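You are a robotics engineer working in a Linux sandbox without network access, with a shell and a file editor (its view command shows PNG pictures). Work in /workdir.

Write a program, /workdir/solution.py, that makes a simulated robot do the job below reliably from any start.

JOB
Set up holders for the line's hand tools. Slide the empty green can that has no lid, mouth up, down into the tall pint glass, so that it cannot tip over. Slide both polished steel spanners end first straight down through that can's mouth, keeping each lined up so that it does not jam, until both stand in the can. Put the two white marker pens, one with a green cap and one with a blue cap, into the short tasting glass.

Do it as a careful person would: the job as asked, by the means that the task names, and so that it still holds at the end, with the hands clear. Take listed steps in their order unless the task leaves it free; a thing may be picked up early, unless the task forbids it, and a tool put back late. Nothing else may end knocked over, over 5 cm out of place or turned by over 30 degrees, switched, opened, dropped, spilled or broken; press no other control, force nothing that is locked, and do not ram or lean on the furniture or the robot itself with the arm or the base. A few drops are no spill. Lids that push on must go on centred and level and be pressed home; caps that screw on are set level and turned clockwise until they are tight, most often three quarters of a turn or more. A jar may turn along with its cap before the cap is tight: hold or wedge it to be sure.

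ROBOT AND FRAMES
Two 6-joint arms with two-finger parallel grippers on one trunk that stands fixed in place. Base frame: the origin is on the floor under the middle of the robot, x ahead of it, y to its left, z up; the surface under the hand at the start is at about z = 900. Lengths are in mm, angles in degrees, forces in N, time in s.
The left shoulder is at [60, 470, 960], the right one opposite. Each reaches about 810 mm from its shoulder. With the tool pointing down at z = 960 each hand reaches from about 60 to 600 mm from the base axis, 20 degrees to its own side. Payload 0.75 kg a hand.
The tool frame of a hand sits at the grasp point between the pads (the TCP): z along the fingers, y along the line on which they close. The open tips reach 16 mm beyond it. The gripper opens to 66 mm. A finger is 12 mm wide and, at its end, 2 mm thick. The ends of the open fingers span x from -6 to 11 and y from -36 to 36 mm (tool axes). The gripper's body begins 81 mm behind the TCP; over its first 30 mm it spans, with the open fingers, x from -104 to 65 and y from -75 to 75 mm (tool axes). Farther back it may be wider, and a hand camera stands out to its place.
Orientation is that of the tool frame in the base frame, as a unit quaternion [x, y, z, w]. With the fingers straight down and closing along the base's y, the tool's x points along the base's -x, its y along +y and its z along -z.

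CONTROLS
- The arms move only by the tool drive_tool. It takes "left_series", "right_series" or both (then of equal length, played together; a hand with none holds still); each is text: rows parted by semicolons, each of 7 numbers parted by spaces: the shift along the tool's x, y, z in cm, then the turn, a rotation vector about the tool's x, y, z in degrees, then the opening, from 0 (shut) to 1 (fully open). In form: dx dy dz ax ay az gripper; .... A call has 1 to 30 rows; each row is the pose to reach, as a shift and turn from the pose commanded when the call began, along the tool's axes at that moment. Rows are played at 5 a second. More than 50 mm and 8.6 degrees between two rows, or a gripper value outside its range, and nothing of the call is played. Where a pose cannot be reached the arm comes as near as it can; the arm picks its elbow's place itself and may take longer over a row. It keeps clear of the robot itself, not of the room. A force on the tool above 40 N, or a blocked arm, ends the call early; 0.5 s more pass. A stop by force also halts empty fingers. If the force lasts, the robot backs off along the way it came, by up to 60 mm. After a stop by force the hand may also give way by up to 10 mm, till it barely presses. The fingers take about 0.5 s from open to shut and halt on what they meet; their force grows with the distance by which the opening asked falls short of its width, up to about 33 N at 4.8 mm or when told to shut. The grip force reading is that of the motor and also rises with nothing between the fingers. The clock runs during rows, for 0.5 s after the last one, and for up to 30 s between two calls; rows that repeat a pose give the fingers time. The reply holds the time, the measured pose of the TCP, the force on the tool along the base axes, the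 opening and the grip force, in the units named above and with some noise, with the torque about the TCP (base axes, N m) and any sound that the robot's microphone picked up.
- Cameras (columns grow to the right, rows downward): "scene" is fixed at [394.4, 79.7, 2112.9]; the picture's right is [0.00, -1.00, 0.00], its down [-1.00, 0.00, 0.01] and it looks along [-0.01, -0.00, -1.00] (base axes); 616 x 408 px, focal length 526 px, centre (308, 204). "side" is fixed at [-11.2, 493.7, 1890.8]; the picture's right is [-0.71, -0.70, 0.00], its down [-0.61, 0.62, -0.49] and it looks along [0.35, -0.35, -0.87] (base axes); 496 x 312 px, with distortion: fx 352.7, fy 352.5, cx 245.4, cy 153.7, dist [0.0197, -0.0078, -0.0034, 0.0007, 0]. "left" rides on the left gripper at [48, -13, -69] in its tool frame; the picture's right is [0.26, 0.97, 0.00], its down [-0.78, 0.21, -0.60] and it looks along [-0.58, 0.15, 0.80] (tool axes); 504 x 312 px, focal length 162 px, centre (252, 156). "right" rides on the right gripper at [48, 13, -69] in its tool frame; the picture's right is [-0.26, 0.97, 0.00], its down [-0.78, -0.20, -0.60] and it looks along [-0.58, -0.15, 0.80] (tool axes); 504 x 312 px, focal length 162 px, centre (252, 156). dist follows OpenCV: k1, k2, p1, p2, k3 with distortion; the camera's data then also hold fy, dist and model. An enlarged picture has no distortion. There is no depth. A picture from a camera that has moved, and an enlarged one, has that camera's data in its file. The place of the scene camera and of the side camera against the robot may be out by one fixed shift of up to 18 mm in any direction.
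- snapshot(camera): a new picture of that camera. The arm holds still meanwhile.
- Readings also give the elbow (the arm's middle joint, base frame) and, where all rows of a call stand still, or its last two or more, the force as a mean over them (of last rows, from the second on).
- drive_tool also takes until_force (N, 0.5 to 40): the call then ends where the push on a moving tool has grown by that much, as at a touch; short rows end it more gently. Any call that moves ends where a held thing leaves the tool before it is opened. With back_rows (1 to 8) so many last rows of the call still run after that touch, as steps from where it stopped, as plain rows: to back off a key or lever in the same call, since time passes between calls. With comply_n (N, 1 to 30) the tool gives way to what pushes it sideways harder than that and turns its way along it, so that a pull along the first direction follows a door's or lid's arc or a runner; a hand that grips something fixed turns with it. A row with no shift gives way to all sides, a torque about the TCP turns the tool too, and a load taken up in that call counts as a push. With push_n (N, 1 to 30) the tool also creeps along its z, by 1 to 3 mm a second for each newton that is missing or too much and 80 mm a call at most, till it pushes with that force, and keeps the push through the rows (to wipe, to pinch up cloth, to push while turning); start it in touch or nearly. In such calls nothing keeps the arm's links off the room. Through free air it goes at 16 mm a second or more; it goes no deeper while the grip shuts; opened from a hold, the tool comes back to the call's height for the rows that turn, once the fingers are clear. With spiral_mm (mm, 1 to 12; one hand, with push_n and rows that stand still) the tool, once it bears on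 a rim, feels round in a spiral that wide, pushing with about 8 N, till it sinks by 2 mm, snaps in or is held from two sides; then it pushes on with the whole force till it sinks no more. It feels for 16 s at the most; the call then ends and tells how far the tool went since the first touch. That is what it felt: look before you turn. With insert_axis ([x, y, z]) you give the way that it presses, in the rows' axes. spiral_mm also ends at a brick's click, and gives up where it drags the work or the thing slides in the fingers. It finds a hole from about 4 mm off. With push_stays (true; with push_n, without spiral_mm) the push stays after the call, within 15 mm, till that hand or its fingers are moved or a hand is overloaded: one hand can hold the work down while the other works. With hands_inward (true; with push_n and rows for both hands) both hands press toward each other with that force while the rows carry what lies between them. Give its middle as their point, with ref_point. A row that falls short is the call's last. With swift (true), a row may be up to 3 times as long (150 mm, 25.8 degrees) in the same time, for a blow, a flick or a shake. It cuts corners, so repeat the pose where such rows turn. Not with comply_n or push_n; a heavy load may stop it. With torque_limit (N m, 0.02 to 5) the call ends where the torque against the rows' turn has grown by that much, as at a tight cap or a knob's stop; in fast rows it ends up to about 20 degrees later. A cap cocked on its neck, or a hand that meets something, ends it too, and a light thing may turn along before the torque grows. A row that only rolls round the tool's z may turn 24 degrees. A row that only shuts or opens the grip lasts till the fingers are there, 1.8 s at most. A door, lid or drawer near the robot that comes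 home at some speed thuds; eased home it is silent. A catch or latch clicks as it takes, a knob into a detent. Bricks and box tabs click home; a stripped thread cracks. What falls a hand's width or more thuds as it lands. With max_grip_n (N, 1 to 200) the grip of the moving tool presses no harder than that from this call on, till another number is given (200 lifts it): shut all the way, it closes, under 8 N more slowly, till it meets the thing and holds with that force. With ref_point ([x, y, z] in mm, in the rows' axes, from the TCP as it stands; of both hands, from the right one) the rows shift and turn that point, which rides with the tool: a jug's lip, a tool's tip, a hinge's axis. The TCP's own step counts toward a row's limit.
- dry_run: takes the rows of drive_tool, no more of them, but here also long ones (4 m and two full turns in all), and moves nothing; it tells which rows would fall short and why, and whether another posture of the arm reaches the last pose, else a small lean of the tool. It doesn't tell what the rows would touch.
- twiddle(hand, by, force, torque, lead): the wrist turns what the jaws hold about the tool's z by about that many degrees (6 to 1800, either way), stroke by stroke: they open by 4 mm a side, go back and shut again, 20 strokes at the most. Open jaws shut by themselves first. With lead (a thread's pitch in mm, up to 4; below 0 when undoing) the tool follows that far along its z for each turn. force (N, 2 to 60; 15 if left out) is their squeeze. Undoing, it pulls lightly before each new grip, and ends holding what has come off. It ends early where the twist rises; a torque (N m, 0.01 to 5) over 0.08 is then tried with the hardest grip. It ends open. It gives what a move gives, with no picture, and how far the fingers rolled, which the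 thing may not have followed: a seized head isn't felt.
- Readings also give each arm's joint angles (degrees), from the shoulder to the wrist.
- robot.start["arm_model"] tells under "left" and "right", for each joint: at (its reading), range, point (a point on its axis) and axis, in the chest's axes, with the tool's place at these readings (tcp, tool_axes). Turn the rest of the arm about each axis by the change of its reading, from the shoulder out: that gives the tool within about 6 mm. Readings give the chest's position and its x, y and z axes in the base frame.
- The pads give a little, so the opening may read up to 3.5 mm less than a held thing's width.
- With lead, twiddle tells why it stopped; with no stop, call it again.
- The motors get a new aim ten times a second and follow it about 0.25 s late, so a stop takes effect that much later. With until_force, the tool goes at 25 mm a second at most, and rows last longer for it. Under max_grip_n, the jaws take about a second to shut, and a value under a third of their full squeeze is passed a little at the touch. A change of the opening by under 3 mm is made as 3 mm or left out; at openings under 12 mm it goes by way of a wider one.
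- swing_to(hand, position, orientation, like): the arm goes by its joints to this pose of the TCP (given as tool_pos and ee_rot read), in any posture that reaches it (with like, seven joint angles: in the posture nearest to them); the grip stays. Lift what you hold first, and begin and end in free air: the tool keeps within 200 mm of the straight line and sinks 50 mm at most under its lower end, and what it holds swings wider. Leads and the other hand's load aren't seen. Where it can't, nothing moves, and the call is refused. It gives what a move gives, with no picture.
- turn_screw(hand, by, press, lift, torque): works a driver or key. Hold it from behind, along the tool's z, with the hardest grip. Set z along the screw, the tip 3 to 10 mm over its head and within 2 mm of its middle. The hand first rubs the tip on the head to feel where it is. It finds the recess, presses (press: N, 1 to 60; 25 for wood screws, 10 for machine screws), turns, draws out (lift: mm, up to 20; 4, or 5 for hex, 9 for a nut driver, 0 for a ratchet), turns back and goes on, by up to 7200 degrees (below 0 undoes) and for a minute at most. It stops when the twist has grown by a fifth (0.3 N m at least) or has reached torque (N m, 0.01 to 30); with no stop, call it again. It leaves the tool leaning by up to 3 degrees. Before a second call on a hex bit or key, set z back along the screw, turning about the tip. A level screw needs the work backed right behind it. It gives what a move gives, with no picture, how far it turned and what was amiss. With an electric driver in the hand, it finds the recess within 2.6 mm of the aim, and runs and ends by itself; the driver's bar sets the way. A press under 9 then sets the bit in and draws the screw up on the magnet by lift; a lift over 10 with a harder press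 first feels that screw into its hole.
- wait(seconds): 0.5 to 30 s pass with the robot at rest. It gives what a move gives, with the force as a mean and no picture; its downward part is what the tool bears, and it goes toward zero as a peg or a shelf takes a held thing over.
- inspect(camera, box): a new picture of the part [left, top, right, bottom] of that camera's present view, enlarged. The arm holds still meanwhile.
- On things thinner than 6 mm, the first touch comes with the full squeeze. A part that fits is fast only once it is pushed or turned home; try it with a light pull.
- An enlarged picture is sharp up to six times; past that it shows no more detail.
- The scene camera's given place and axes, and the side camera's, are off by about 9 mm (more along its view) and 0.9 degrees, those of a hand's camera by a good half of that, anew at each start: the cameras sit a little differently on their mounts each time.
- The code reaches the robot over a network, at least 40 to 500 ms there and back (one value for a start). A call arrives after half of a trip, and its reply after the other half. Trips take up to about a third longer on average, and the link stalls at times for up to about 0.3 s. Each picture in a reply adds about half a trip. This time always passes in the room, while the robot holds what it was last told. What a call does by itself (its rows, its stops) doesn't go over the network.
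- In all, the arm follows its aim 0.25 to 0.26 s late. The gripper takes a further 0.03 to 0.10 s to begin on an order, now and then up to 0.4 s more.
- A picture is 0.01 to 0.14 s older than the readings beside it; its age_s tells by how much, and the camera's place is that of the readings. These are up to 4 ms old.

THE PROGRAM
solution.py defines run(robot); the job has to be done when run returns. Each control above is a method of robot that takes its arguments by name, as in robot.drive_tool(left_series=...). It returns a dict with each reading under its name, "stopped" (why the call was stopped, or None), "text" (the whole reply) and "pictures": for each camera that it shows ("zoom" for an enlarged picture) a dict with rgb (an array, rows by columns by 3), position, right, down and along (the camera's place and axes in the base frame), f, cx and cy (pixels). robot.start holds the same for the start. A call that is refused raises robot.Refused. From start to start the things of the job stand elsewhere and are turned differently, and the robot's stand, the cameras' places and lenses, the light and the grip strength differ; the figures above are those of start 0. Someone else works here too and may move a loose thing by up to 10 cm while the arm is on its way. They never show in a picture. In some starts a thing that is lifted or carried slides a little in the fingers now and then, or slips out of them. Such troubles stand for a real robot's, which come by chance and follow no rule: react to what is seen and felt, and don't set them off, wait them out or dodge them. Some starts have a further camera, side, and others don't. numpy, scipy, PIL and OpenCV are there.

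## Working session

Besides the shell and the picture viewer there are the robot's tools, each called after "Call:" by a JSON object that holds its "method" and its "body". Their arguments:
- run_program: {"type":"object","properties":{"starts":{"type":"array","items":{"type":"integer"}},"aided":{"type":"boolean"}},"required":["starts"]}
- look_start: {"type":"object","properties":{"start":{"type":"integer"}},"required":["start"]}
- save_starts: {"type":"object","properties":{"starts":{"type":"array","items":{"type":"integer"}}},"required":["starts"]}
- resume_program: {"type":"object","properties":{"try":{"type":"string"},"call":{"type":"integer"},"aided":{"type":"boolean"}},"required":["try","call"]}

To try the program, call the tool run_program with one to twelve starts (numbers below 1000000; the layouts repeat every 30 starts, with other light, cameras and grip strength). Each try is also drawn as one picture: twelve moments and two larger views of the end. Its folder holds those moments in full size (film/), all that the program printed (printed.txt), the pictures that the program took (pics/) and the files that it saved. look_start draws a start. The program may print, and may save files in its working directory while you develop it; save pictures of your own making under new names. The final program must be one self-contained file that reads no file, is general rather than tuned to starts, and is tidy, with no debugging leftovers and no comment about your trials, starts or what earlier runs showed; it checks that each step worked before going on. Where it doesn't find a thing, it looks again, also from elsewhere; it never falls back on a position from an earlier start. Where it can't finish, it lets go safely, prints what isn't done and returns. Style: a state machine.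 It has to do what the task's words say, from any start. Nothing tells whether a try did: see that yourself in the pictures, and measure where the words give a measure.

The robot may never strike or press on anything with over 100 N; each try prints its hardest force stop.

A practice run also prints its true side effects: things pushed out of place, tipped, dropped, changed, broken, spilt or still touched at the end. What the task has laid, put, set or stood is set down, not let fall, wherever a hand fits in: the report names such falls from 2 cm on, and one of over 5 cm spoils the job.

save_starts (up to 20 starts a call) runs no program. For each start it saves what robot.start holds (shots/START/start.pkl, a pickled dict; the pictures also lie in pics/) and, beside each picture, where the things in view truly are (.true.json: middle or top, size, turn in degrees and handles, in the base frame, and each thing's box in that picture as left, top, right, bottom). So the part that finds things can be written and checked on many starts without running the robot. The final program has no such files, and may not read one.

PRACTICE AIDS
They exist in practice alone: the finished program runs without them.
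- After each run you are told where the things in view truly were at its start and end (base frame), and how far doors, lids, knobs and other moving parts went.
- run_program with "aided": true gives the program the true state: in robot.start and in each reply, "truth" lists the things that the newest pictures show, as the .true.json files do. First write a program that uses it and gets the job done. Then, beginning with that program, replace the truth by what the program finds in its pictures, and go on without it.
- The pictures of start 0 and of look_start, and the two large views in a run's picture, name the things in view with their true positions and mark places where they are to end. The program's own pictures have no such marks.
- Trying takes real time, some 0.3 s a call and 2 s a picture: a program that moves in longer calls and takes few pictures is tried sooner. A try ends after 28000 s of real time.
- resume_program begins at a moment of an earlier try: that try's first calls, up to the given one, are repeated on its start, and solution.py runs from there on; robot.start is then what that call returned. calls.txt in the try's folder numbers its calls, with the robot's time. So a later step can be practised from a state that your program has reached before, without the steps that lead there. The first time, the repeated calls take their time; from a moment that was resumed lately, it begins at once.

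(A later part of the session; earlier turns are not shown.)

Call:
{"method": "run_program", "body": {"starts": [111,114,115,116,117,118,119,122,124,128,134,137], "aided": true}}

```text
start 111: the program ran to its end; ended at 632 s after 376 calls; force stops 0; side effects: none; picture: runs/037_start111/film.png
truly, at the start (base frame, mm): open can middle [539.0, 0.0, 977.0], turned -90.0 degrees; sample glass middle [649.0, 92.0, 975.0], turned -128.0 degrees; spanner middle [475.0, 183.0, 904.0], turned 80.0 degrees; rail spanner middle [372.0, 148.0, 904.0], turned 107.0 degrees; marker pen middle [480.0, -180.0, 909.0], turned -110.0 degrees; tasting glass middle [646.0, -269.0, 946.0], turned 71.0 degrees; marker pen middle [409.0, -86.0, 909.0], turned -76.0 degrees; can tab middle [535.0, -669.0, 1054.0], turned to -0.0 degrees (shut 0.0, open 85.0); pilsner can middle [524.0, -670.0, 978.0], turned -85.0 degrees; green start button middle [600.0, -493.0, 967.0], slid to -0.0 (shut 0.0, open 5.0); red stop button middle [600.0, -567.0, 967.0], slid to -0.0 (shut 0.0, open 5.0); can tab middle [520.0, -780.0, 1054.0], turned to -0.0 degrees (shut 0.0, open 85.0); speed dial middle [663.0, -496.0, 971.0], turned to 0.0 degrees (shut -60.0, open 60.0); batch card middle [600.0, -360.0, 901.0], turned 0.0 degrees; emergency stop middle [665.0, -574.0, 985.0], slid to 0.0 (shut 0.0, open 7.0); dark ale can middle [612.0, -711.0, 1023.0], turned 28.0 degrees
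truly, at the end (base frame, mm): open can middle [646.0, 92.0, 1024.0], turned -110.0 degrees; sample glass middle [649.0, 92.0, 975.0], turned -128.0 degrees; spanner middle [627.0, 95.0, 1036.0], turned 38.0 degrees; rail spanner middle [653.0, 85.0, 1037.0], turned 139.0 degrees; marker pen middle [659.0, -291.0, 979.0], turned -58.0 degrees; tasting glass middle [646.0, -269.0, 946.0], turned 71.0 degrees; marker pen middle [639.0, -259.0, 980.0], turned 15.0 degrees; can tab middle [535.0, -669.0, 1054.0], turned to -0.0 degrees (shut 0.0, open 85.0); pilsner can middle [524.0, -670.0, 978.0], turned -85.0 degrees; green start button middle [600.0, -493.0, 967.0], slid to -0.0 (shut 0.0, open 5.0); red stop button middle [600.0, -567.0, 967.0], slid to -0.0 (shut 0.0, open 5.0); can tab middle [520.0, -780.0, 1054.0], turned to -0.0 degrees (shut 0.0, open 85.0); speed dial middle [663.0, -496.0, 971.0], turned to 0.0 degrees (shut -60.0, open 60.0); batch card middle [600.0, -360.0, 901.0], turned 0.0 degrees; dark ale can middle [612.0, -711.0, 1023.0], turned 28.0 degrees; emergency stop middle [665.0, -574.0, 985.0], slid to 0.0 (shut 0.0, open 7.0)
truly, parts that move: can tab turns from 0 (shut) to 85 (open) degrees: -0 at the start, -0 to -0 on the way, -0 at the end; green start button slides from 0 (shut) to 5 (open) mm: -0 at the start, -0 to -0 on the way, -0 at the end; red stop button slides from 0 (shut) to 5 (open) mm: -0 at the start, -0 to -0 on the way, -0 at the end; can tab turns from 0 (shut) to 85 (open) degrees: -0 at the start, -0 to -0 on the way, -0 at the end; speed dial turns from -60 (shut) to 60 (open) degrees: 0 at the start, 0 to 0 on the way, 0 at the end; emergency stop slides from 0 (shut) to 7 (open) mm: 0 at the start, 0 to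 0 on the way, 0 at the end; can tab turns from 0 (shut) to 85 (open) degrees: -0 at the start, -0 to -0 on the way, -0 at the end
done
clock 629 real 756

start 114: the program ran to its end; ended at 750 s after 449 calls; force stops 0; side effects: none; picture: runs/037_start114/film.png
truly, at the start (base frame, mm): open can middle [416.0, 126.0, 977.0], turned 156.0 degrees; sample glass middle [543.0, 306.0, 975.0], turned -17.0 degrees; spanner middle [426.0, 304.0, 904.0], turned 97.0 degrees; rail spanner middle [305.0, 260.0, 904.0], turned 106.0 degrees; marker pen middle [500.0, -136.0, 909.0], turned 152.0 degrees; tasting glass middle [545.0, 4.0, 946.0], turned -164.0 degrees; marker pen middle [327.0, 10.0, 909.0], turned 154.0 degrees; can tab middle [535.0, -569.0, 1054.0], turned to -0.0 degrees (shut 0.0, open 85.0); pilsner can middle [524.0, -570.0, 978.0], turned -85.0 degrees; red stop button middle [600.0, -467.0, 967.0], slid to -0.0 (shut 0.0, open 5.0); green start button middle [600.0, -393.0, 967.0], slid to -0.0 (shut 0.0, open 5.0); dark ale can middle [524.0, -690.0, 978.0], turned -50.0 degrees; dark ale can middle [612.0, -611.0, 1023.0], turned 28.0 degrees; dark ale can middle [612.0, -678.0, 1023.0], turned -3.0 degrees; emergency stop middle [665.0, -474.0, 985.0], slid to 0.0 (shut 0.0, open 7.0); speed dial middle [663.0, -396.0, 971.0], turned to 0.0 degrees (shut -60.0, open 60.0)
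truly, at the end (base frame, mm): open can middle [543.0, 306.0, 1024.0], turned -146.0 degrees; sample glass middle [543.0, 306.0, 975.0], turned -17.0 degrees; spanner middle [542.0, 308.0, 1037.0], turned -11.0 degrees; rail spanner middle [553.0, 302.0, 1037.0], turned 173.0 degrees; marker pen middle [536.0, -16.0, 980.0], turned -4.0 degrees; tasting glass middle [545.0, 4.0, 946.0], turned -164.0 degrees; marker pen middle [562.0, 20.0, 979.0], turned 45.0 degrees; can tab middle [535.0, -569.0, 1054.0], turned to -0.0 degrees (shut 0.0, open 85.0); pilsner can middle [524.0, -570.0, 978.0], turned -85.0 degrees; can tab middle [608.0, -602.0, 1099.0], turned to -0.0 degrees (shut 0.0, open 85.0); red stop button middle [600.0, -467.0, 967.0], slid to -0.0 (shut 0.0, open 5.0); dark ale can middle [524.0, -690.0, 978.0], turned -50.0 degrees; green start button middle [600.0, -393.0, 967.0], slid to -0.0 (shut 0.0, open 5.0); dark ale can middle [612.0, -611.0, 1023.0], turned 28.0 degrees; dark ale can middle [612.0, -678.0, 1023.0], turned -3.0 degrees; emergency stop middle [665.0, -474.0, 985.0], slid to 0.0 (shut 0.0, open 7.0)
truly, parts that move: can tab turns from 0 (shut) to 85 (open) degrees: -0 at the start, -0 to -0 on the way, -0 at the end; red stop button slides from 0 (shut) to 5 (open) mm: -0 at the start, -0 to -0 on the way, -0 at the end; green start button slides from 0 (shut) to 5 (open) mm: -0 at the start, -0 to -0 on the way, -0 at the end; emergency stop slides from 0 (shut) to 7 (open) mm: 0 at the start, 0 to 0 on the way, 0 at the end; speed dial turns from -60 (shut) to 60 (open) degrees: 0 at the start, 0 to 0 on the way, 0 at the end; bucket handle turns from 93 (shut) to -93 (open) degrees: 93 at the start, 93 to 93 on the way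, 93 at the end; can tab turns from 0 (shut) to 85 (open) degrees: -0 at the start, -0 to -0 on the way, -0 at the end; can tab turns from 0 (shut) to 85 (open) degrees: -0 at the start, -0 to -0 on the way, -0 at the end
grasp: the left arm was stopped: stopped in row 6 (left hand): the held thing left the tool; the commanded pose is now the measured one
done
clock 747 real 923

start 115: the program ran to its end; ended at 669 s after 448 calls; force stops 0; side effects: none; picture: runs/037_start115/film.png
truly, at the start (base frame, mm): open can middle [464.0, -76.0, 977.0], turned 40.0 degrees; sample glass middle [587.0, 57.0, 975.0], turned 27.0 degrees; spanner middle [475.0, 84.0, 904.0], turned -102.0 degrees; rail spanner middle [357.0, 106.0, 904.0], turned -121.0 degrees; marker pen middle [378.0, -265.0, 909.0], turned -89.0 degrees; tasting glass middle [630.0, -166.0, 946.0], turned -59.0 degrees; marker pen middle [482.0, -264.0, 909.0], turned -21.0 degrees; green start button middle [600.0, -543.0, 967.0], slid to -0.0 (shut 0.0, open 5.0); pilsner can middle [524.0, -720.0, 978.0], turned -85.0 degrees; red stop button middle [600.0, -617.0, 967.0], slid to -0.0 (shut 0.0, open 5.0); batch card middle [600.0, -410.0, 901.0], turned 0.0 degrees; speed dial middle [663.0, -546.0, 971.0], turned to 0.0 degrees (shut -60.0, open 60.0); emergency stop middle [665.0, -624.0, 985.0], slid to 0.0 (shut 0.0, open 7.0)
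truly, at the end (base frame, mm): open can middle [586.0, 58.0, 1024.0], turned 60.0 degrees; sample glass middle [587.0, 58.0, 975.0], turned 27.0 degrees; spanner middle [583.0, 59.0, 1037.0], turned 139.0 degrees; rail spanner middle [592.0, 52.0, 1037.0], turned 126.0 degrees; marker pen middle [644.0, -183.0, 979.0], turned 129.0 degrees; tasting glass middle [630.0, -166.0, 946.0], turned -59.0 degrees; marker pen middle [621.0, -148.0, 979.0], turned 8.0 degrees; green start button middle [600.0, -543.0, 967.0], slid to -0.0 (shut 0.0, open 5.0); pilsner can middle [524.0, -720.0, 978.0], turned -85.0 degrees; red stop button middle [600.0, -617.0, 967.0], slid to -0.0 (shut 0.0, open 5.0); batch card middle [600.0, -410.0, 901.0], turned 0.0 degrees; speed dial middle [663.0, -546.0, 971.0], turned to 0.0 degrees (shut -60.0, open 60.0); emergency stop middle [665.0, -624.0, 985.0], slid to 0.0 (shut 0.0, open 7.0)
truly, parts that move: green start button slides from 0 (shut) to 5 (open) mm: -0 at the start, -0 to -0 on the way, -0 at the end; red stop button slides from 0 (shut) to 5 (open) mm: -0 at the start, -0 to -0 on the way, -0 at the end; speed dial turns from -60 (shut) to 60 (open) degrees: 0 at the start, 0 to 0 on the way, 0 at the end; emergency stop slides from 0 (shut) to 7 (open) mm: 0 at the start, 0 to 0 on the way, 0 at the end
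done
clock 668 real 830

start 116: the program ran to its end; ended at 728 s after 478 calls; force stops 0; side effects: none; picture: runs/037_start116/film.png
truly, at the start (base frame, mm): open can middle [437.0, -6.0, 977.0], turned 77.0 degrees; sample glass middle [620.0, 158.0, 975.0], turned 14.0 degrees; spanner middle [419.0, 145.0, 904.0], turned 95.0 degrees; rail spanner middle [333.0, 286.0, 904.0], turned -102.0 degrees; marker pen middle [461.0, -259.0, 909.0], turned -17.0 degrees; tasting glass middle [600.0, -123.0, 946.0], turned -122.0 degrees; marker pen middle [465.0, -133.0, 909.0], turned -141.0 degrees; can tab middle [585.0, -669.0, 1054.0], turned to -0.0 degrees (shut 0.0, open 85.0); pilsner can middle [574.0, -670.0, 978.0], turned -85.0 degrees; green start button middle [650.0, -493.0, 967.0], slid to -0.0 (shut 0.0, open 5.0); red stop button middle [650.0, -567.0, 967.0], slid to -0.0 (shut 0.0, open 5.0); batch card middle [650.0, -360.0, 901.0], turned 0.0 degrees
truly, at the end (base frame, mm): open can middle [620.0, 158.0, 1024.0], turned 123.0 degrees; sample glass middle [620.0, 158.0, 975.0], turned 14.0 degrees; spanner middle [615.0, 156.0, 1037.0], turned -38.0 degrees; rail spanner middle [627.0, 153.0, 1037.0], turned 138.0 degrees; marker pen middle [616.0, -140.0, 979.0], turned 135.0 degrees; tasting glass middle [600.0, -123.0, 946.0], turned -122.0 degrees; marker pen middle [589.0, -114.0, 979.0], turned 16.0 degrees; can tab middle [585.0, -669.0, 1054.0], turned to -0.0 degrees (shut 0.0, open 85.0); pilsner can middle [574.0, -670.0, 978.0], turned -85.0 degrees; green start button middle [650.0, -493.0, 967.0], slid to -0.0 (shut 0.0, open 5.0); red stop button middle [650.0, -567.0, 967.0], slid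 to -0.0 (shut 0.0, open 5.0)
truly, parts that move: can tab turns from 0 (shut) to 85 (open) degrees: -0 at the start, -0 to -0 on the way, -0 at the end; green start button slides from 0 (shut) to 5 (open) mm: -0 at the start, -0 to -0 on the way, -0 at the end; red stop button slides from 0 (shut) to 5 (open) mm: -0 at the start, -0 to -0 on the way, -0 at the end; speed dial turns from -60 (shut) to 60 (open) degrees: 0 at the start, 0 to 0 on the way, 0 at the end; emergency stop slides from 0 (shut) to 7 (open) mm: 0 at the start, 0 to 0 on the way, 0 at the end
carry: the left arm was stopped: stopped in row 6 (left hand): the held thing left the tool; the commanded pose is now the measured one
done
clock 726 real 898

start 117: the program ran to its end; ended at 664 s after 417 calls; force stops 0; side effects: none; picture: runs/037_start117/film.png
truly, at the start (base frame, mm): open can middle [485.0, -21.0, 977.0], turned 145.0 degrees; sample glass middle [580.0, 272.0, 975.0], turned 107.0 degrees; spanner middle [447.0, 157.0, 904.0], turned 69.0 degrees; rail spanner middle [299.0, 194.0, 904.0], turned 42.0 degrees; marker pen middle [438.0, -180.0, 909.0], turned 122.0 degrees; tasting glass middle [606.0, -245.0, 946.0], turned -62.0 degrees; marker pen middle [279.0, -84.0, 909.0], turned 91.0 degrees; can tab middle [535.0, -669.0, 1054.0], turned to -0.0 degrees (shut 0.0, open 85.0); pilsner can middle [524.0, -670.0, 978.0], turned -85.0 degrees; green start button middle [600.0, -493.0, 967.0], slid to -0.0 (shut 0.0, open 5.0); red stop button middle [600.0, -567.0, 967.0], slid to -0.0 (shut 0.0, open 5.0); speed dial middle [663.0, -496.0, 971.0], turned to 0.0 degrees (shut -60.0, open 60.0); batch card middle [600.0, -360.0, 901.0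], turned 0.0 degrees; emergency stop middle [665.0, -574.0, 985.0], slid to 0.0 (shut 0.0, open 7.0); dark ale can middle [612.0, -711.0, 1023.0], turned 28.0 degrees; dark ale can middle [524.0, -790.0, 978.0], turned -50.0 degrees
truly, at the end (base frame, mm): open can middle [580.0, 271.0, 1024.0], turned 176.0 degrees; sample glass middle [580.0, 272.0, 975.0], turned 107.0 degrees; spanner middle [577.0, 263.0, 1037.0], turned 126.0 degrees; rail spanner middle [591.0, 268.0, 1037.0], turned 166.0 degrees; marker pen middle [619.0, -264.0, 979.0], turned 122.0 degrees; tasting glass middle [606.0, -245.0, 946.0], turned -62.0 degrees; marker pen middle [600.0, -230.0, 980.0], turned -6.0 degrees; can tab middle [535.0, -669.0, 1054.0], turned to -0.0 degrees (shut 0.0, open 85.0); pilsner can middle [524.0, -670.0, 978.0], turned -85.0 degrees; green start button middle [600.0, -493.0, 967.0], slid to -0.0 (shut 0.0, open 5.0); red stop button middle [600.0, -567.0, 967.0], slid to -0.0 (shut 0.0, open 5.0); speed dial middle [663.0, -496.0, 971.0], turned to 0.0 degrees (shut -60.0, open 60.0); batch card middle [600.0, -360.0, 901.0], turned 0.0 degrees; emergency stop middle [665.0, -574.0, 985.0], slid to 0.0 (shut 0.0, open 7.0); dark ale can middle [612.0, -711.0, 1023.0], turned 28.0 degrees; dark ale can middle [524.0, -790.0, 978.0], turned -50.0 degrees
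truly, parts that move: can tab turns from 0 (shut) to 85 (open) degrees: -0 at the start, -0 to -0 on the way, -0 at the end; green start button slides from 0 (shut) to 5 (open) mm: -0 at the start, -0 to -0 on the way, -0 at the end; red stop button slides from 0 (shut) to 5 (open) mm: -0 at the start, -0 to -0 on the way, -0 at the end; speed dial turns from -60 (shut) to 60 (open) degrees: 0 at the start, 0 to 0 on the way, 0 at the end; emergency stop slides from 0 (shut) to 7 (open) mm: 0 at the start, 0 to 0 on the way, 0 at the end
done
clock 662 real 793

start 118: the program ran to its end; ended at 887 s after 530 calls; force stops 0; side effects: none; picture: runs/037_start118/film.png
truly, at the start (base frame, mm): open can middle [467.0, -35.0, 977.0], turned -157.0 degrees; sample glass middle [571.0, 1.0, 975.0], turned 179.0 degrees; spanner middle [488.0, 177.0, 904.0], turned 164.0 degrees; rail spanner middle [329.0, 52.0, 904.0], turned 37.0 degrees; marker pen middle [440.0, -366.0, 909.0], turned 28.0 degrees; tasting glass middle [638.0, -114.0, 946.0], turned -133.0 degrees; marker pen middle [297.0, -341.0, 909.0], turned -24.0 degrees; green start button middle [600.0, -543.0, 967.0], slid to -0.0 (shut 0.0, open 5.0); pilsner can middle [524.0, -720.0, 978.0], turned -85.0 degrees; red stop button middle [600.0, -617.0, 967.0], slid to -0.0 (shut 0.0, open 5.0); batch card middle [600.0, -410.0, 901.0], turned 0.0 degrees; speed dial middle [663.0, -546.0, 971.0], turned to 0.0 degrees (shut -60.0, open 60.0); emergency stop middle [665.0, -624.0, 985.0], slid to 0.0 (shut 0.0, open 7.0); dark ale can middle [612.0, -761.0, 1023.0], turned 28.0 degrees
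truly, at the end (base frame, mm): open can middle [571.0, 2.0, 1024.0], turned -142.0 degrees; sample glass middle [573.0, 2.0, 975.0], turned 179.0 degrees; spanner middle [574.0, -4.0, 1037.0], turned -40.0 degrees; rail spanner middle [559.0, -11.0, 1037.0], turned 115.0 degrees; marker pen middle [654.0, -135.0, 979.0], turned -55.0 degrees; tasting glass middle [638.0, -114.0, 946.0], turned -133.0 degrees; marker pen middle [627.0, -104.0, 980.0], turned 20.0 degrees; green start button middle [600.0, -543.0, 967.0], slid to -0.0 (shut 0.0, open 5.0); pilsner can middle [524.0, -720.0, 978.0], turned -85.0 degrees; red stop button middle [600.0, -617.0, 967.0], slid to -0.0 (shut 0.0, open 5.0); batch card middle [600.0, -410.0, 901.0], turned 0.0 degrees; speed dial middle [663.0, -546.0, 971.0], turned to 0.0 degrees (shut -60.0, open 60.0); emergency stop middle [665.0, -624.0, 985.0], slid to 0.0 (shut 0.0, open 7.0)
truly, parts that move: green start button slides from 0 (shut) to 5 (open) mm: -0 at the start, -0 to -0 on the way, -0 at the end; red stop button slides from 0 (shut) to 5 (open) mm: -0 at the start, -0 to -0 on the way, -0 at the end; speed dial turns from -60 (shut) to 60 (open) degrees: 0 at the start, 0 to 0 on the way, 0 at the end; emergency stop slides from 0 (shut) to 7 (open) mm: 0 at the start, 0 to 0 on the way, 0 at the end
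approach: the spanner is no longer where it was
grasp: the fingers shut to 0 mm, which is no good grip on the spanner
done
clock 884 real 1122

start 119: the program ran to its end; ended at 637 s after 407 calls; force stops 0; side effects: none; picture: runs/037_start119/film.png
truly, at the start (base frame, mm): open can middle [441.0, 55.0, 977.0], turned -162.0 degrees; sample glass middle [642.0, 182.0, 975.0], turned 139.0 degrees; spanner middle [483.0, 239.0, 904.0], turned -108.0 degrees; rail spanner middle [304.0, 208.0, 904.0], turned 39.0 degrees; marker pen middle [473.0, -89.0, 909.0], turned 69.0 degrees; tasting glass middle [572.0, -92.0, 946.0], turned 85.0 degrees; marker pen middle [309.0, -180.0, 909.0], turned 130.0 degrees; can tab middle [535.0, -619.0, 1054.0], turned to -0.0 degrees (shut 0.0, open 85.0); pilsner can middle [524.0, -620.0, 978.0], turned -85.0 degrees; green start button middle [600.0, -443.0, 967.0], slid to -0.0 (shut 0.0, open 5.0); red stop button middle [600.0, -517.0, 967.0], slid to -0.0 (shut 0.0, open 5.0); can tab middle [608.0, -652.0, 1099.0], turned to -0.0 degrees (shut 0.0, open 85.0); dark ale can middle [612.0, -661.0, 1023.0], turned 28.0 degrees; dark ale can middle [524.0, -740.0, 978.0], turned -50.0 degrees; emergency stop middle [665.0, -524.0, 985.0], slid to 0.0 (shut 0.0, open 7.0); speed dial middle [663.0, -446.0, 971.0], turned to 0.0 degrees (shut -60.0, open 60.0)
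truly, at the end (base frame, mm): open can middle [640.0, 179.0, 1024.0], turned -132.0 degrees; sample glass middle [642.0, 182.0, 975.0], turned 139.0 degrees; spanner middle [634.0, 173.0, 1036.0], turned 114.0 degrees; rail spanner middle [649.0, 172.0, 1037.0], turned 143.0 degrees; marker pen middle [563.0, -81.0, 980.0], turned 18.0 degrees; tasting glass middle [572.0, -92.0, 946.0], turned 85.0 degrees; marker pen middle [589.0, -108.0, 980.0], turned 133.0 degrees; can tab middle [535.0, -619.0, 1054.0], turned to -0.0 degrees (shut 0.0, open 85.0); pilsner can middle [524.0, -620.0, 978.0], turned -85.0 degrees; green start button middle [600.0, -443.0, 967.0], slid to -0.0 (shut 0.0, open 5.0); red stop button middle [600.0, -517.0, 967.0], slid to -0.0 (shut 0.0, open 5.0); can tab middle [608.0, -652.0, 1099.0], turned to -0.0 degrees (shut 0.0, open 85.0); dark ale can middle [612.0, -661.0, 1023.0], turned 28.0 degrees; dark ale can middle [524.0, -740.0, 978.0], turned -50.0 degrees; emergency stop middle [665.0, -524.0, 985.0], slid to 0.0 (shut 0.0, open 7.0); speed dial middle [663.0, -446.0, 971.0], turned to 0.0 degrees (shut -60.0, open 60.0)
truly, parts that move: can tab turns from 0 (shut) to 85 (open) degrees: -0 at the start, -0 to -0 on the way, -0 at the end; green start button slides from 0 (shut) to 5 (open) mm: -0 at the start, -0 to -0 on the way, -0 at the end; red stop button slides from 0 (shut) to 5 (open) mm: -0 at the start, -0 to -0 on the way, -0 at the end; can tab turns from 0 (shut) to 85 (open) degrees: -0 at the start, -0 to -0 on the way, -0 at the end; emergency stop slides from 0 (shut) to 7 (open) mm: 0 at the start, 0 to 0 on the way, 0 at the end; speed dial turns from -60 (shut) to 60 (open) degrees: 0 at the start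, 0 to 0 on the way, 0 at the end; can tab turns from 0 (shut) to 85 (open) degrees: -0 at the start, -0 to -0 on the way, -0 at the end
done
clock 635 real 762

start 122: the program ran to its end; ended at 675 s after 429 calls; force stops 0; side effects: none; picture: runs/037_start122/film.png
truly, at the start (base frame, mm): open can middle [452.0, 96.0, 977.0], turned 178.0 degrees; sample glass middle [519.0, 225.0, 975.0], turned 3.0 degrees; spanner middle [496.0, 324.0, 904.0], turned 164.0 degrees; rail spanner middle [300.0, 269.0, 904.0], turned -63.0 degrees; marker pen middle [443.0, -80.0, 909.0], turned -171.0 degrees; tasting glass middle [621.0, 7.0, 946.0], turned -117.0 degrees; marker pen middle [319.0, 27.0, 909.0], turned 157.0 degrees; can tab middle [535.0, -569.0, 1054.0], turned to -0.0 degrees (shut 0.0, open 85.0); pilsner can middle [524.0, -570.0, 978.0], turned -85.0 degrees; can tab middle [608.0, -602.0, 1099.0], turned to -0.0 degrees (shut 0.0, open 85.0); red stop button middle [600.0, -467.0, 967.0], slid to -0.0 (shut 0.0, open 5.0); dark ale can middle [524.0, -690.0, 978.0], turned -50.0 degrees; green start button middle [600.0, -393.0, 967.0], slid to -0.0 (shut 0.0, open 5.0); dark ale can middle [612.0, -611.0, 1023.0], turned 28.0 degrees; dark ale can middle [612.0, -678.0, 1023.0], turned -3.0 degrees; emergency stop middle [665.0, -474.0, 985.0], slid to 0.0 (shut 0.0, open 7.0)
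truly, at the end (base frame, mm): open can middle [520.0, 225.0, 1024.0], turned -170.0 degrees; sample glass middle [519.0, 226.0, 975.0], turned 3.0 degrees; spanner middle [521.0, 229.0, 1037.0], turned -19.0 degrees; rail spanner middle [531.0, 220.0, 1037.0], turned 170.0 degrees; marker pen middle [621.0, -14.0, 980.0], turned 24.0 degrees; tasting glass middle [621.0, 7.0, 946.0], turned -117.0 degrees; marker pen middle [632.0, 28.0, 979.0], turned 65.0 degrees; can tab middle [535.0, -569.0, 1054.0], turned to -0.0 degrees (shut 0.0, open 85.0); pilsner can middle [524.0, -570.0, 978.0], turned -85.0 degrees; can tab middle [608.0, -602.0, 1099.0], turned to -0.0 degrees (shut 0.0, open 85.0); red stop button middle [600.0, -467.0, 967.0], slid to -0.0 (shut 0.0, open 5.0); dark ale can middle [524.0, -690.0, 978.0], turned -50.0 degrees; green start button middle [600.0, -393.0, 967.0], slid to -0.0 (shut 0.0, open 5.0); dark ale can middle [612.0, -611.0, 1023.0], turned 28.0 degrees; dark ale can middle [612.0, -678.0, 1023.0], turned -3.0 degrees; emergency stop middle [665.0, -474.0, 985.0], slid to 0.0 (shut 0.0, open 7.0)
truly, parts that move: can tab turns from 0 (shut) to 85 (open) degrees: -0 at the start, -0 to -0 on the way, -0 at the end; can tab turns from 0 (shut) to 85 (open) degrees: -0 at the start, -0 to -0 on the way, -0 at the end; red stop button slides from 0 (shut) to 5 (open) mm: -0 at the start, -0 to -0 on the way, -0 at the end; green start button slides from 0 (shut) to 5 (open) mm: -0 at the start, -0 to -0 on the way, -0 at the end; emergency stop slides from 0 (shut) to 7 (open) mm: 0 at the start, 0 to 0 on the way, 0 at the end; speed dial turns from -60 (shut) to 60 (open) degrees: 0 at the start, 0 to 0 on the way, 0 at the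 end; can tab turns from 0 (shut) to 85 (open) degrees: -0 at the start, -0 to -0 on the way, -0 at the end; can tab turns from 0 (shut) to 85 (open) degrees: -0 at the start, -0 to -0 on the way, -0 at the end
done
clock 674 real 792

start 124: the program ran to its end; ended at 728 s after 464 calls; force stops 0; side effects: none; picture: runs/037_start124/film.png
truly, at the start (base frame, mm): open can middle [521.0, 97.0, 977.0], turned -166.0 degrees; sample glass middle [672.0, 116.0, 975.0], turned 153.0 degrees; spanner middle [504.0, 340.0, 904.0], turned -40.0 degrees; rail spanner middle [344.0, 194.0, 904.0], turned 109.0 degrees; marker pen middle [525.0, -234.0, 909.0], turned -19.0 degrees; tasting glass middle [599.0, -72.0, 946.0], turned 124.0 degrees; marker pen middle [411.0, 16.0, 909.0], turned 85.0 degrees; can tab middle [585.0, -669.0, 1054.0], turned to -0.0 degrees (shut 0.0, open 85.0); pilsner can middle [574.0, -670.0, 978.0], turned -85.0 degrees; green start button middle [650.0, -493.0, 967.0], slid to -0.0 (shut 0.0, open 5.0); red stop button middle [650.0, -567.0, 967.0], slid to -0.0 (shut 0.0, open 5.0); batch card middle [650.0, -360.0, 901.0], turned 0.0 degrees
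truly, at the end (base frame, mm): open can middle [671.0, 115.0, 1024.0], turned -151.0 degrees; sample glass middle [673.0, 117.0, 975.0], turned 153.0 degrees; spanner middle [665.0, 112.0, 1037.0], turned -45.0 degrees; rail spanner middle [678.0, 107.0, 1037.0], turned 126.0 degrees; marker pen middle [617.0, -86.0, 980.0], turned 137.0 degrees; tasting glass middle [599.0, -72.0, 946.0], turned 125.0 degrees; marker pen middle [590.0, -63.0, 979.0], turned 21.0 degrees; can tab middle [585.0, -669.0, 1054.0], turned to -0.0 degrees (shut 0.0, open 85.0); pilsner can middle [574.0, -670.0, 978.0], turned -85.0 degrees; green start button middle [650.0, -493.0, 967.0], slid to -0.0 (shut 0.0, open 5.0); red stop button middle [650.0, -567.0, 967.0], slid to -0.0 (shut 0.0, open 5.0)
truly, parts that move: can tab turns from 0 (shut) to 85 (open) degrees: -0 at the start, -0 to -0 on the way, -0 at the end; green start button slides from 0 (shut) to 5 (open) mm: -0 at the start, -0 to -0 on the way, -0 at the end; red stop button slides from 0 (shut) to 5 (open) mm: -0 at the start, -0 to -0 on the way, -0 at the end; speed dial turns from -60 (shut) to 60 (open) degrees: 0 at the start, 0 to 0 on the way, 0 at the end; emergency stop slides from 0 (shut) to 7 (open) mm: 0 at the start, 0 to 0 on the way, 0 at the end
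grasp: the left arm was stopped: stopped in row 10 (left hand): the held thing left the tool; the commanded pose is now the measured one
done
clock 726 real 881

start 128: the program ran to its end; ended at 849 s after 466 calls; force stops 0; side effects: none; picture: runs/037_start128/film.png
truly, at the start (base frame, mm): open can middle [574.0, -15.0, 977.0], turned -97.0 degrees; sample glass middle [680.0, 195.0, 975.0], turned -117.0 degrees; spanner middle [546.0, 85.0, 904.0], turned 17.0 degrees; rail spanner middle [447.0, 212.0, 904.0], turned 143.0 degrees; marker pen middle [582.0, -209.0, 909.0], turned -83.0 degrees; tasting glass middle [732.0, -170.0, 946.0], turned -81.0 degrees; marker pen middle [485.0, -235.0, 909.0], turned 140.0 degrees; pilsner can middle [624.0, -720.0, 978.0], turned -85.0 degrees; green start button middle [700.0, -543.0, 967.0], slid to -0.0 (shut 0.0, open 5.0)
truly, at the end (base frame, mm): open can middle [680.0, 197.0, 1024.0], turned -75.0 degrees; sample glass middle [680.0, 195.0, 975.0], turned -117.0 degrees; spanner middle [666.0, 200.0, 1037.0], turned 38.0 degrees; rail spanner middle [691.0, 197.0, 1037.0], turned -160.0 degrees; marker pen middle [724.0, -165.0, 980.0], turned 54.0 degrees; tasting glass middle [732.0, -170.0, 946.0], turned -81.0 degrees; marker pen middle [747.0, -191.0, 979.0], turned -51.0 degrees; pilsner can middle [624.0, -720.0, 978.0], turned -85.0 degrees
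truly, parts that move: green start button slides from 0 (shut) to 5 (open) mm: -0 at the start, -0 to -0 on the way, -0 at the end; speed dial turns from -60 (shut) to 60 (open) degrees: 0 at the start, 0 to 0 on the way, 0 at the end; red stop button slides from 0 (shut) to 5 (open) mm: -0 at the start, -0 to -0 on the way, -0 at the end; emergency stop slides from 0 (shut) to 7 (open) mm: 0 at the start, 0 to 0 on the way, 0 at the end
spanner: it takes another way in
done
clock 844 real 1029

start 134: the program ran to its end; ended at 741 s after 425 calls; force stops 0; side effects: none; picture: runs/037_start134/film.png
truly, at the start (base frame, mm): open can middle [549.0, 150.0, 977.0], turned -90.0 degrees; sample glass middle [623.0, 267.0, 975.0], turned -147.0 degrees; spanner middle [449.0, 311.0, 904.0], turned 59.0 degrees; rail spanner middle [307.0, 230.0, 904.0], turned 128.0 degrees; marker pen middle [486.0, -124.0, 909.0], turned -62.0 degrees; tasting glass middle [647.0, -47.0, 946.0], turned -23.0 degrees; marker pen middle [441.0, 121.0, 909.0], turned 73.0 degrees; can tab middle [535.0, -519.0, 1054.0], turned to -0.0 degrees (shut 0.0, open 85.0); can tab middle [520.0, -630.0, 1054.0], turned to -0.0 degrees (shut 0.0, open 85.0); pilsner can middle [524.0, -520.0, 978.0], turned -85.0 degrees; can tab middle [608.0, -552.0, 1099.0], turned to -0.0 degrees (shut 0.0, open 85.0); dark ale can middle [524.0, -640.0, 978.0], turned -50.0 degrees; can tab middle [601.0, -628.0, 1099.0], turned to -0.0 degrees (shut 0.0, open 85.0); dark ale can middle [612.0, -561.0, 1023.0], turned 28.0 degrees; red stop button middle [600.0, -417.0, 967.0], slid to -0.0 (shut 0.0, open 5.0); dark ale can middle [612.0, -628.0, 1023.0], turned -3.0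 degrees
truly, at the end (base frame, mm): open can middle [624.0, 268.0, 1024.0], turned -80.0 degrees; sample glass middle [623.0, 267.0, 975.0], turned -147.0 degrees; spanner middle [633.0, 265.0, 1037.0], turned 157.0 degrees; rail spanner middle [621.0, 262.0, 1036.0], turned 119.0 degrees; marker pen middle [664.0, -67.0, 979.0], turned -54.0 degrees; tasting glass middle [647.0, -47.0, 946.0], turned -23.0 degrees; marker pen middle [635.0, -42.0, 979.0], turned -49.0 degrees; can tab middle [535.0, -519.0, 1054.0], turned to -0.0 degrees (shut 0.0, open 85.0); can tab middle [520.0, -630.0, 1054.0], turned to -0.0 degrees (shut 0.0, open 85.0); pilsner can middle [524.0, -520.0, 978.0], turned -85.0 degrees; can tab middle [608.0, -552.0, 1099.0], turned to -0.0 degrees (shut 0.0, open 85.0); dark ale can middle [524.0, -640.0, 978.0], turned -50.0 degrees; can tab middle [601.0, -628.0, 1099.0], turned to -0.0 degrees (shut 0.0, open 85.0); dark ale can middle [612.0, -561.0, 1023.0], turned 28.0 degrees; red stop button middle [600.0, -417.0, 967.0], slid to -0.0 (shut 0.0, open 5.0); dark ale can middle [612.0, -628.0, 1023.0], turned -3.0 degrees
truly, parts that move: can tab turns from 0 (shut) to 85 (open) degrees: -0 at the start, -0 to -0 on the way, -0 at the end; can tab turns from 0 (shut) to 85 (open) degrees: -0 at the start, -0 to -0 on the way, -0 at the end; can tab turns from 0 (shut) to 85 (open) degrees: -0 at the start, -0 to -0 on the way, -0 at the end; can tab turns from 0 (shut) to 85 (open) degrees: -0 at the start, -0 to -0 on the way, -0 at the end; red stop button slides from 0 (shut) to 5 (open) mm: -0 at the start, -0 to -0 on the way, -0 at the end; green start button slides from 0 (shut) to 5 (open) mm: -0 at the start, -0 to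 -0 on the way, -0 at the end; speed dial turns from -60 (shut) to 60 (open) degrees: 0 at the start, 0 to 0 on the way, 0 at the end; emergency stop slides from 0 (shut) to 7 (open) mm: 0 at the start, 0 to 0 on the way, 0 at the end
done
clock 737 real 880

start 137: the program ran to its end; ended at 819 s after 470 calls; force stops 0; side effects: none; picture: runs/037_start137/film.png
truly, at the start (base frame, mm): open can middle [458.0, 86.0, 977.0], turned -51.0 degrees; sample glass middle [701.0, 153.0, 975.0], turned -93.0 degrees; spanner middle [505.0, 346.0, 904.0], turned -86.0 degrees; rail spanner middle [411.0, 311.0, 904.0], turned -113.0 degrees; marker pen middle [438.0, -209.0, 909.0], turned 130.0 degrees; tasting glass middle [657.0, -151.0, 946.0], turned -168.0 degrees; marker pen middle [412.0, -48.0, 909.0], turned -178.0 degrees; pilsner can middle [624.0, -620.0, 978.0], turned -85.0 degrees; green start button middle [700.0, -443.0, 967.0], slid to -0.0 (shut 0.0, open 5.0); red stop button middle [700.0, -517.0, 967.0], slid to -0.0 (shut 0.0, open 5.0)
truly, at the end (base frame, mm): open can middle [701.0, 151.0, 1024.0], turned -9.0 degrees; sample glass middle [701.0, 153.0, 975.0], turned -93.0 degrees; spanner middle [694.0, 146.0, 1036.0], turned 114.0 degrees; rail spanner middle [707.0, 143.0, 1037.0], turned 131.0 degrees; marker pen middle [664.0, -173.0, 979.0], turned 98.0 degrees; tasting glass middle [657.0, -151.0, 946.0], turned -168.0 degrees; marker pen middle [649.0, -145.0, 979.0], turned 21.0 degrees; pilsner can middle [624.0, -620.0, 978.0], turned -85.0 degrees; green start button middle [700.0, -443.0, 967.0], slid to -0.0 (shut 0.0, open 5.0); red stop button middle [700.0, -517.0, 967.0], slid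 to -0.0 (shut 0.0, open 5.0)
truly, parts that move: green start button slides from 0 (shut) to 5 (open) mm: -0 at the start, -0 to -0 on the way, -0 at the end; red stop button slides from 0 (shut) to 5 (open) mm: -0 at the start, -0 to -0 on the way, -0 at the end; speed dial turns from -60 (shut) to 60 (open) degrees: 0 at the start, 0 to 0 on the way, 0 at the end; can tab turns from 0 (shut) to 85 (open) degrees: -0 at the start, -0 to -0 on the way, -0 at the end; emergency stop slides from 0 (shut) to 7 (open) mm: 0 at the start, 0 to 0 on the way, 0 at the end
grasp: the left arm was stopped: stopped in row 7 (left hand): the held thing left the tool; the commanded pose is now the measured one
done
clock 817 real 1006
```

```bash
cd /workdir; ls runs | tail -15; wc -l src/*.py
```

```text
036_start111
036_start112
036_start113
037_start111
037_start114
037_start115
037_start116
037_start117
037_start118
037_start119
037_start122
037_start124
037_start128
037_start134
037_start137
    15 src/00_head.py
   145 src/10_geometry.py
   244 src/20_arm.py
   187 src/30_cameras.py
   155 src/40_things.py
   285 src/50_vision.py
   251 src/55_bench.py
   309 src/60_planner.py
   422 src/80_job.py
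  2013 total
```

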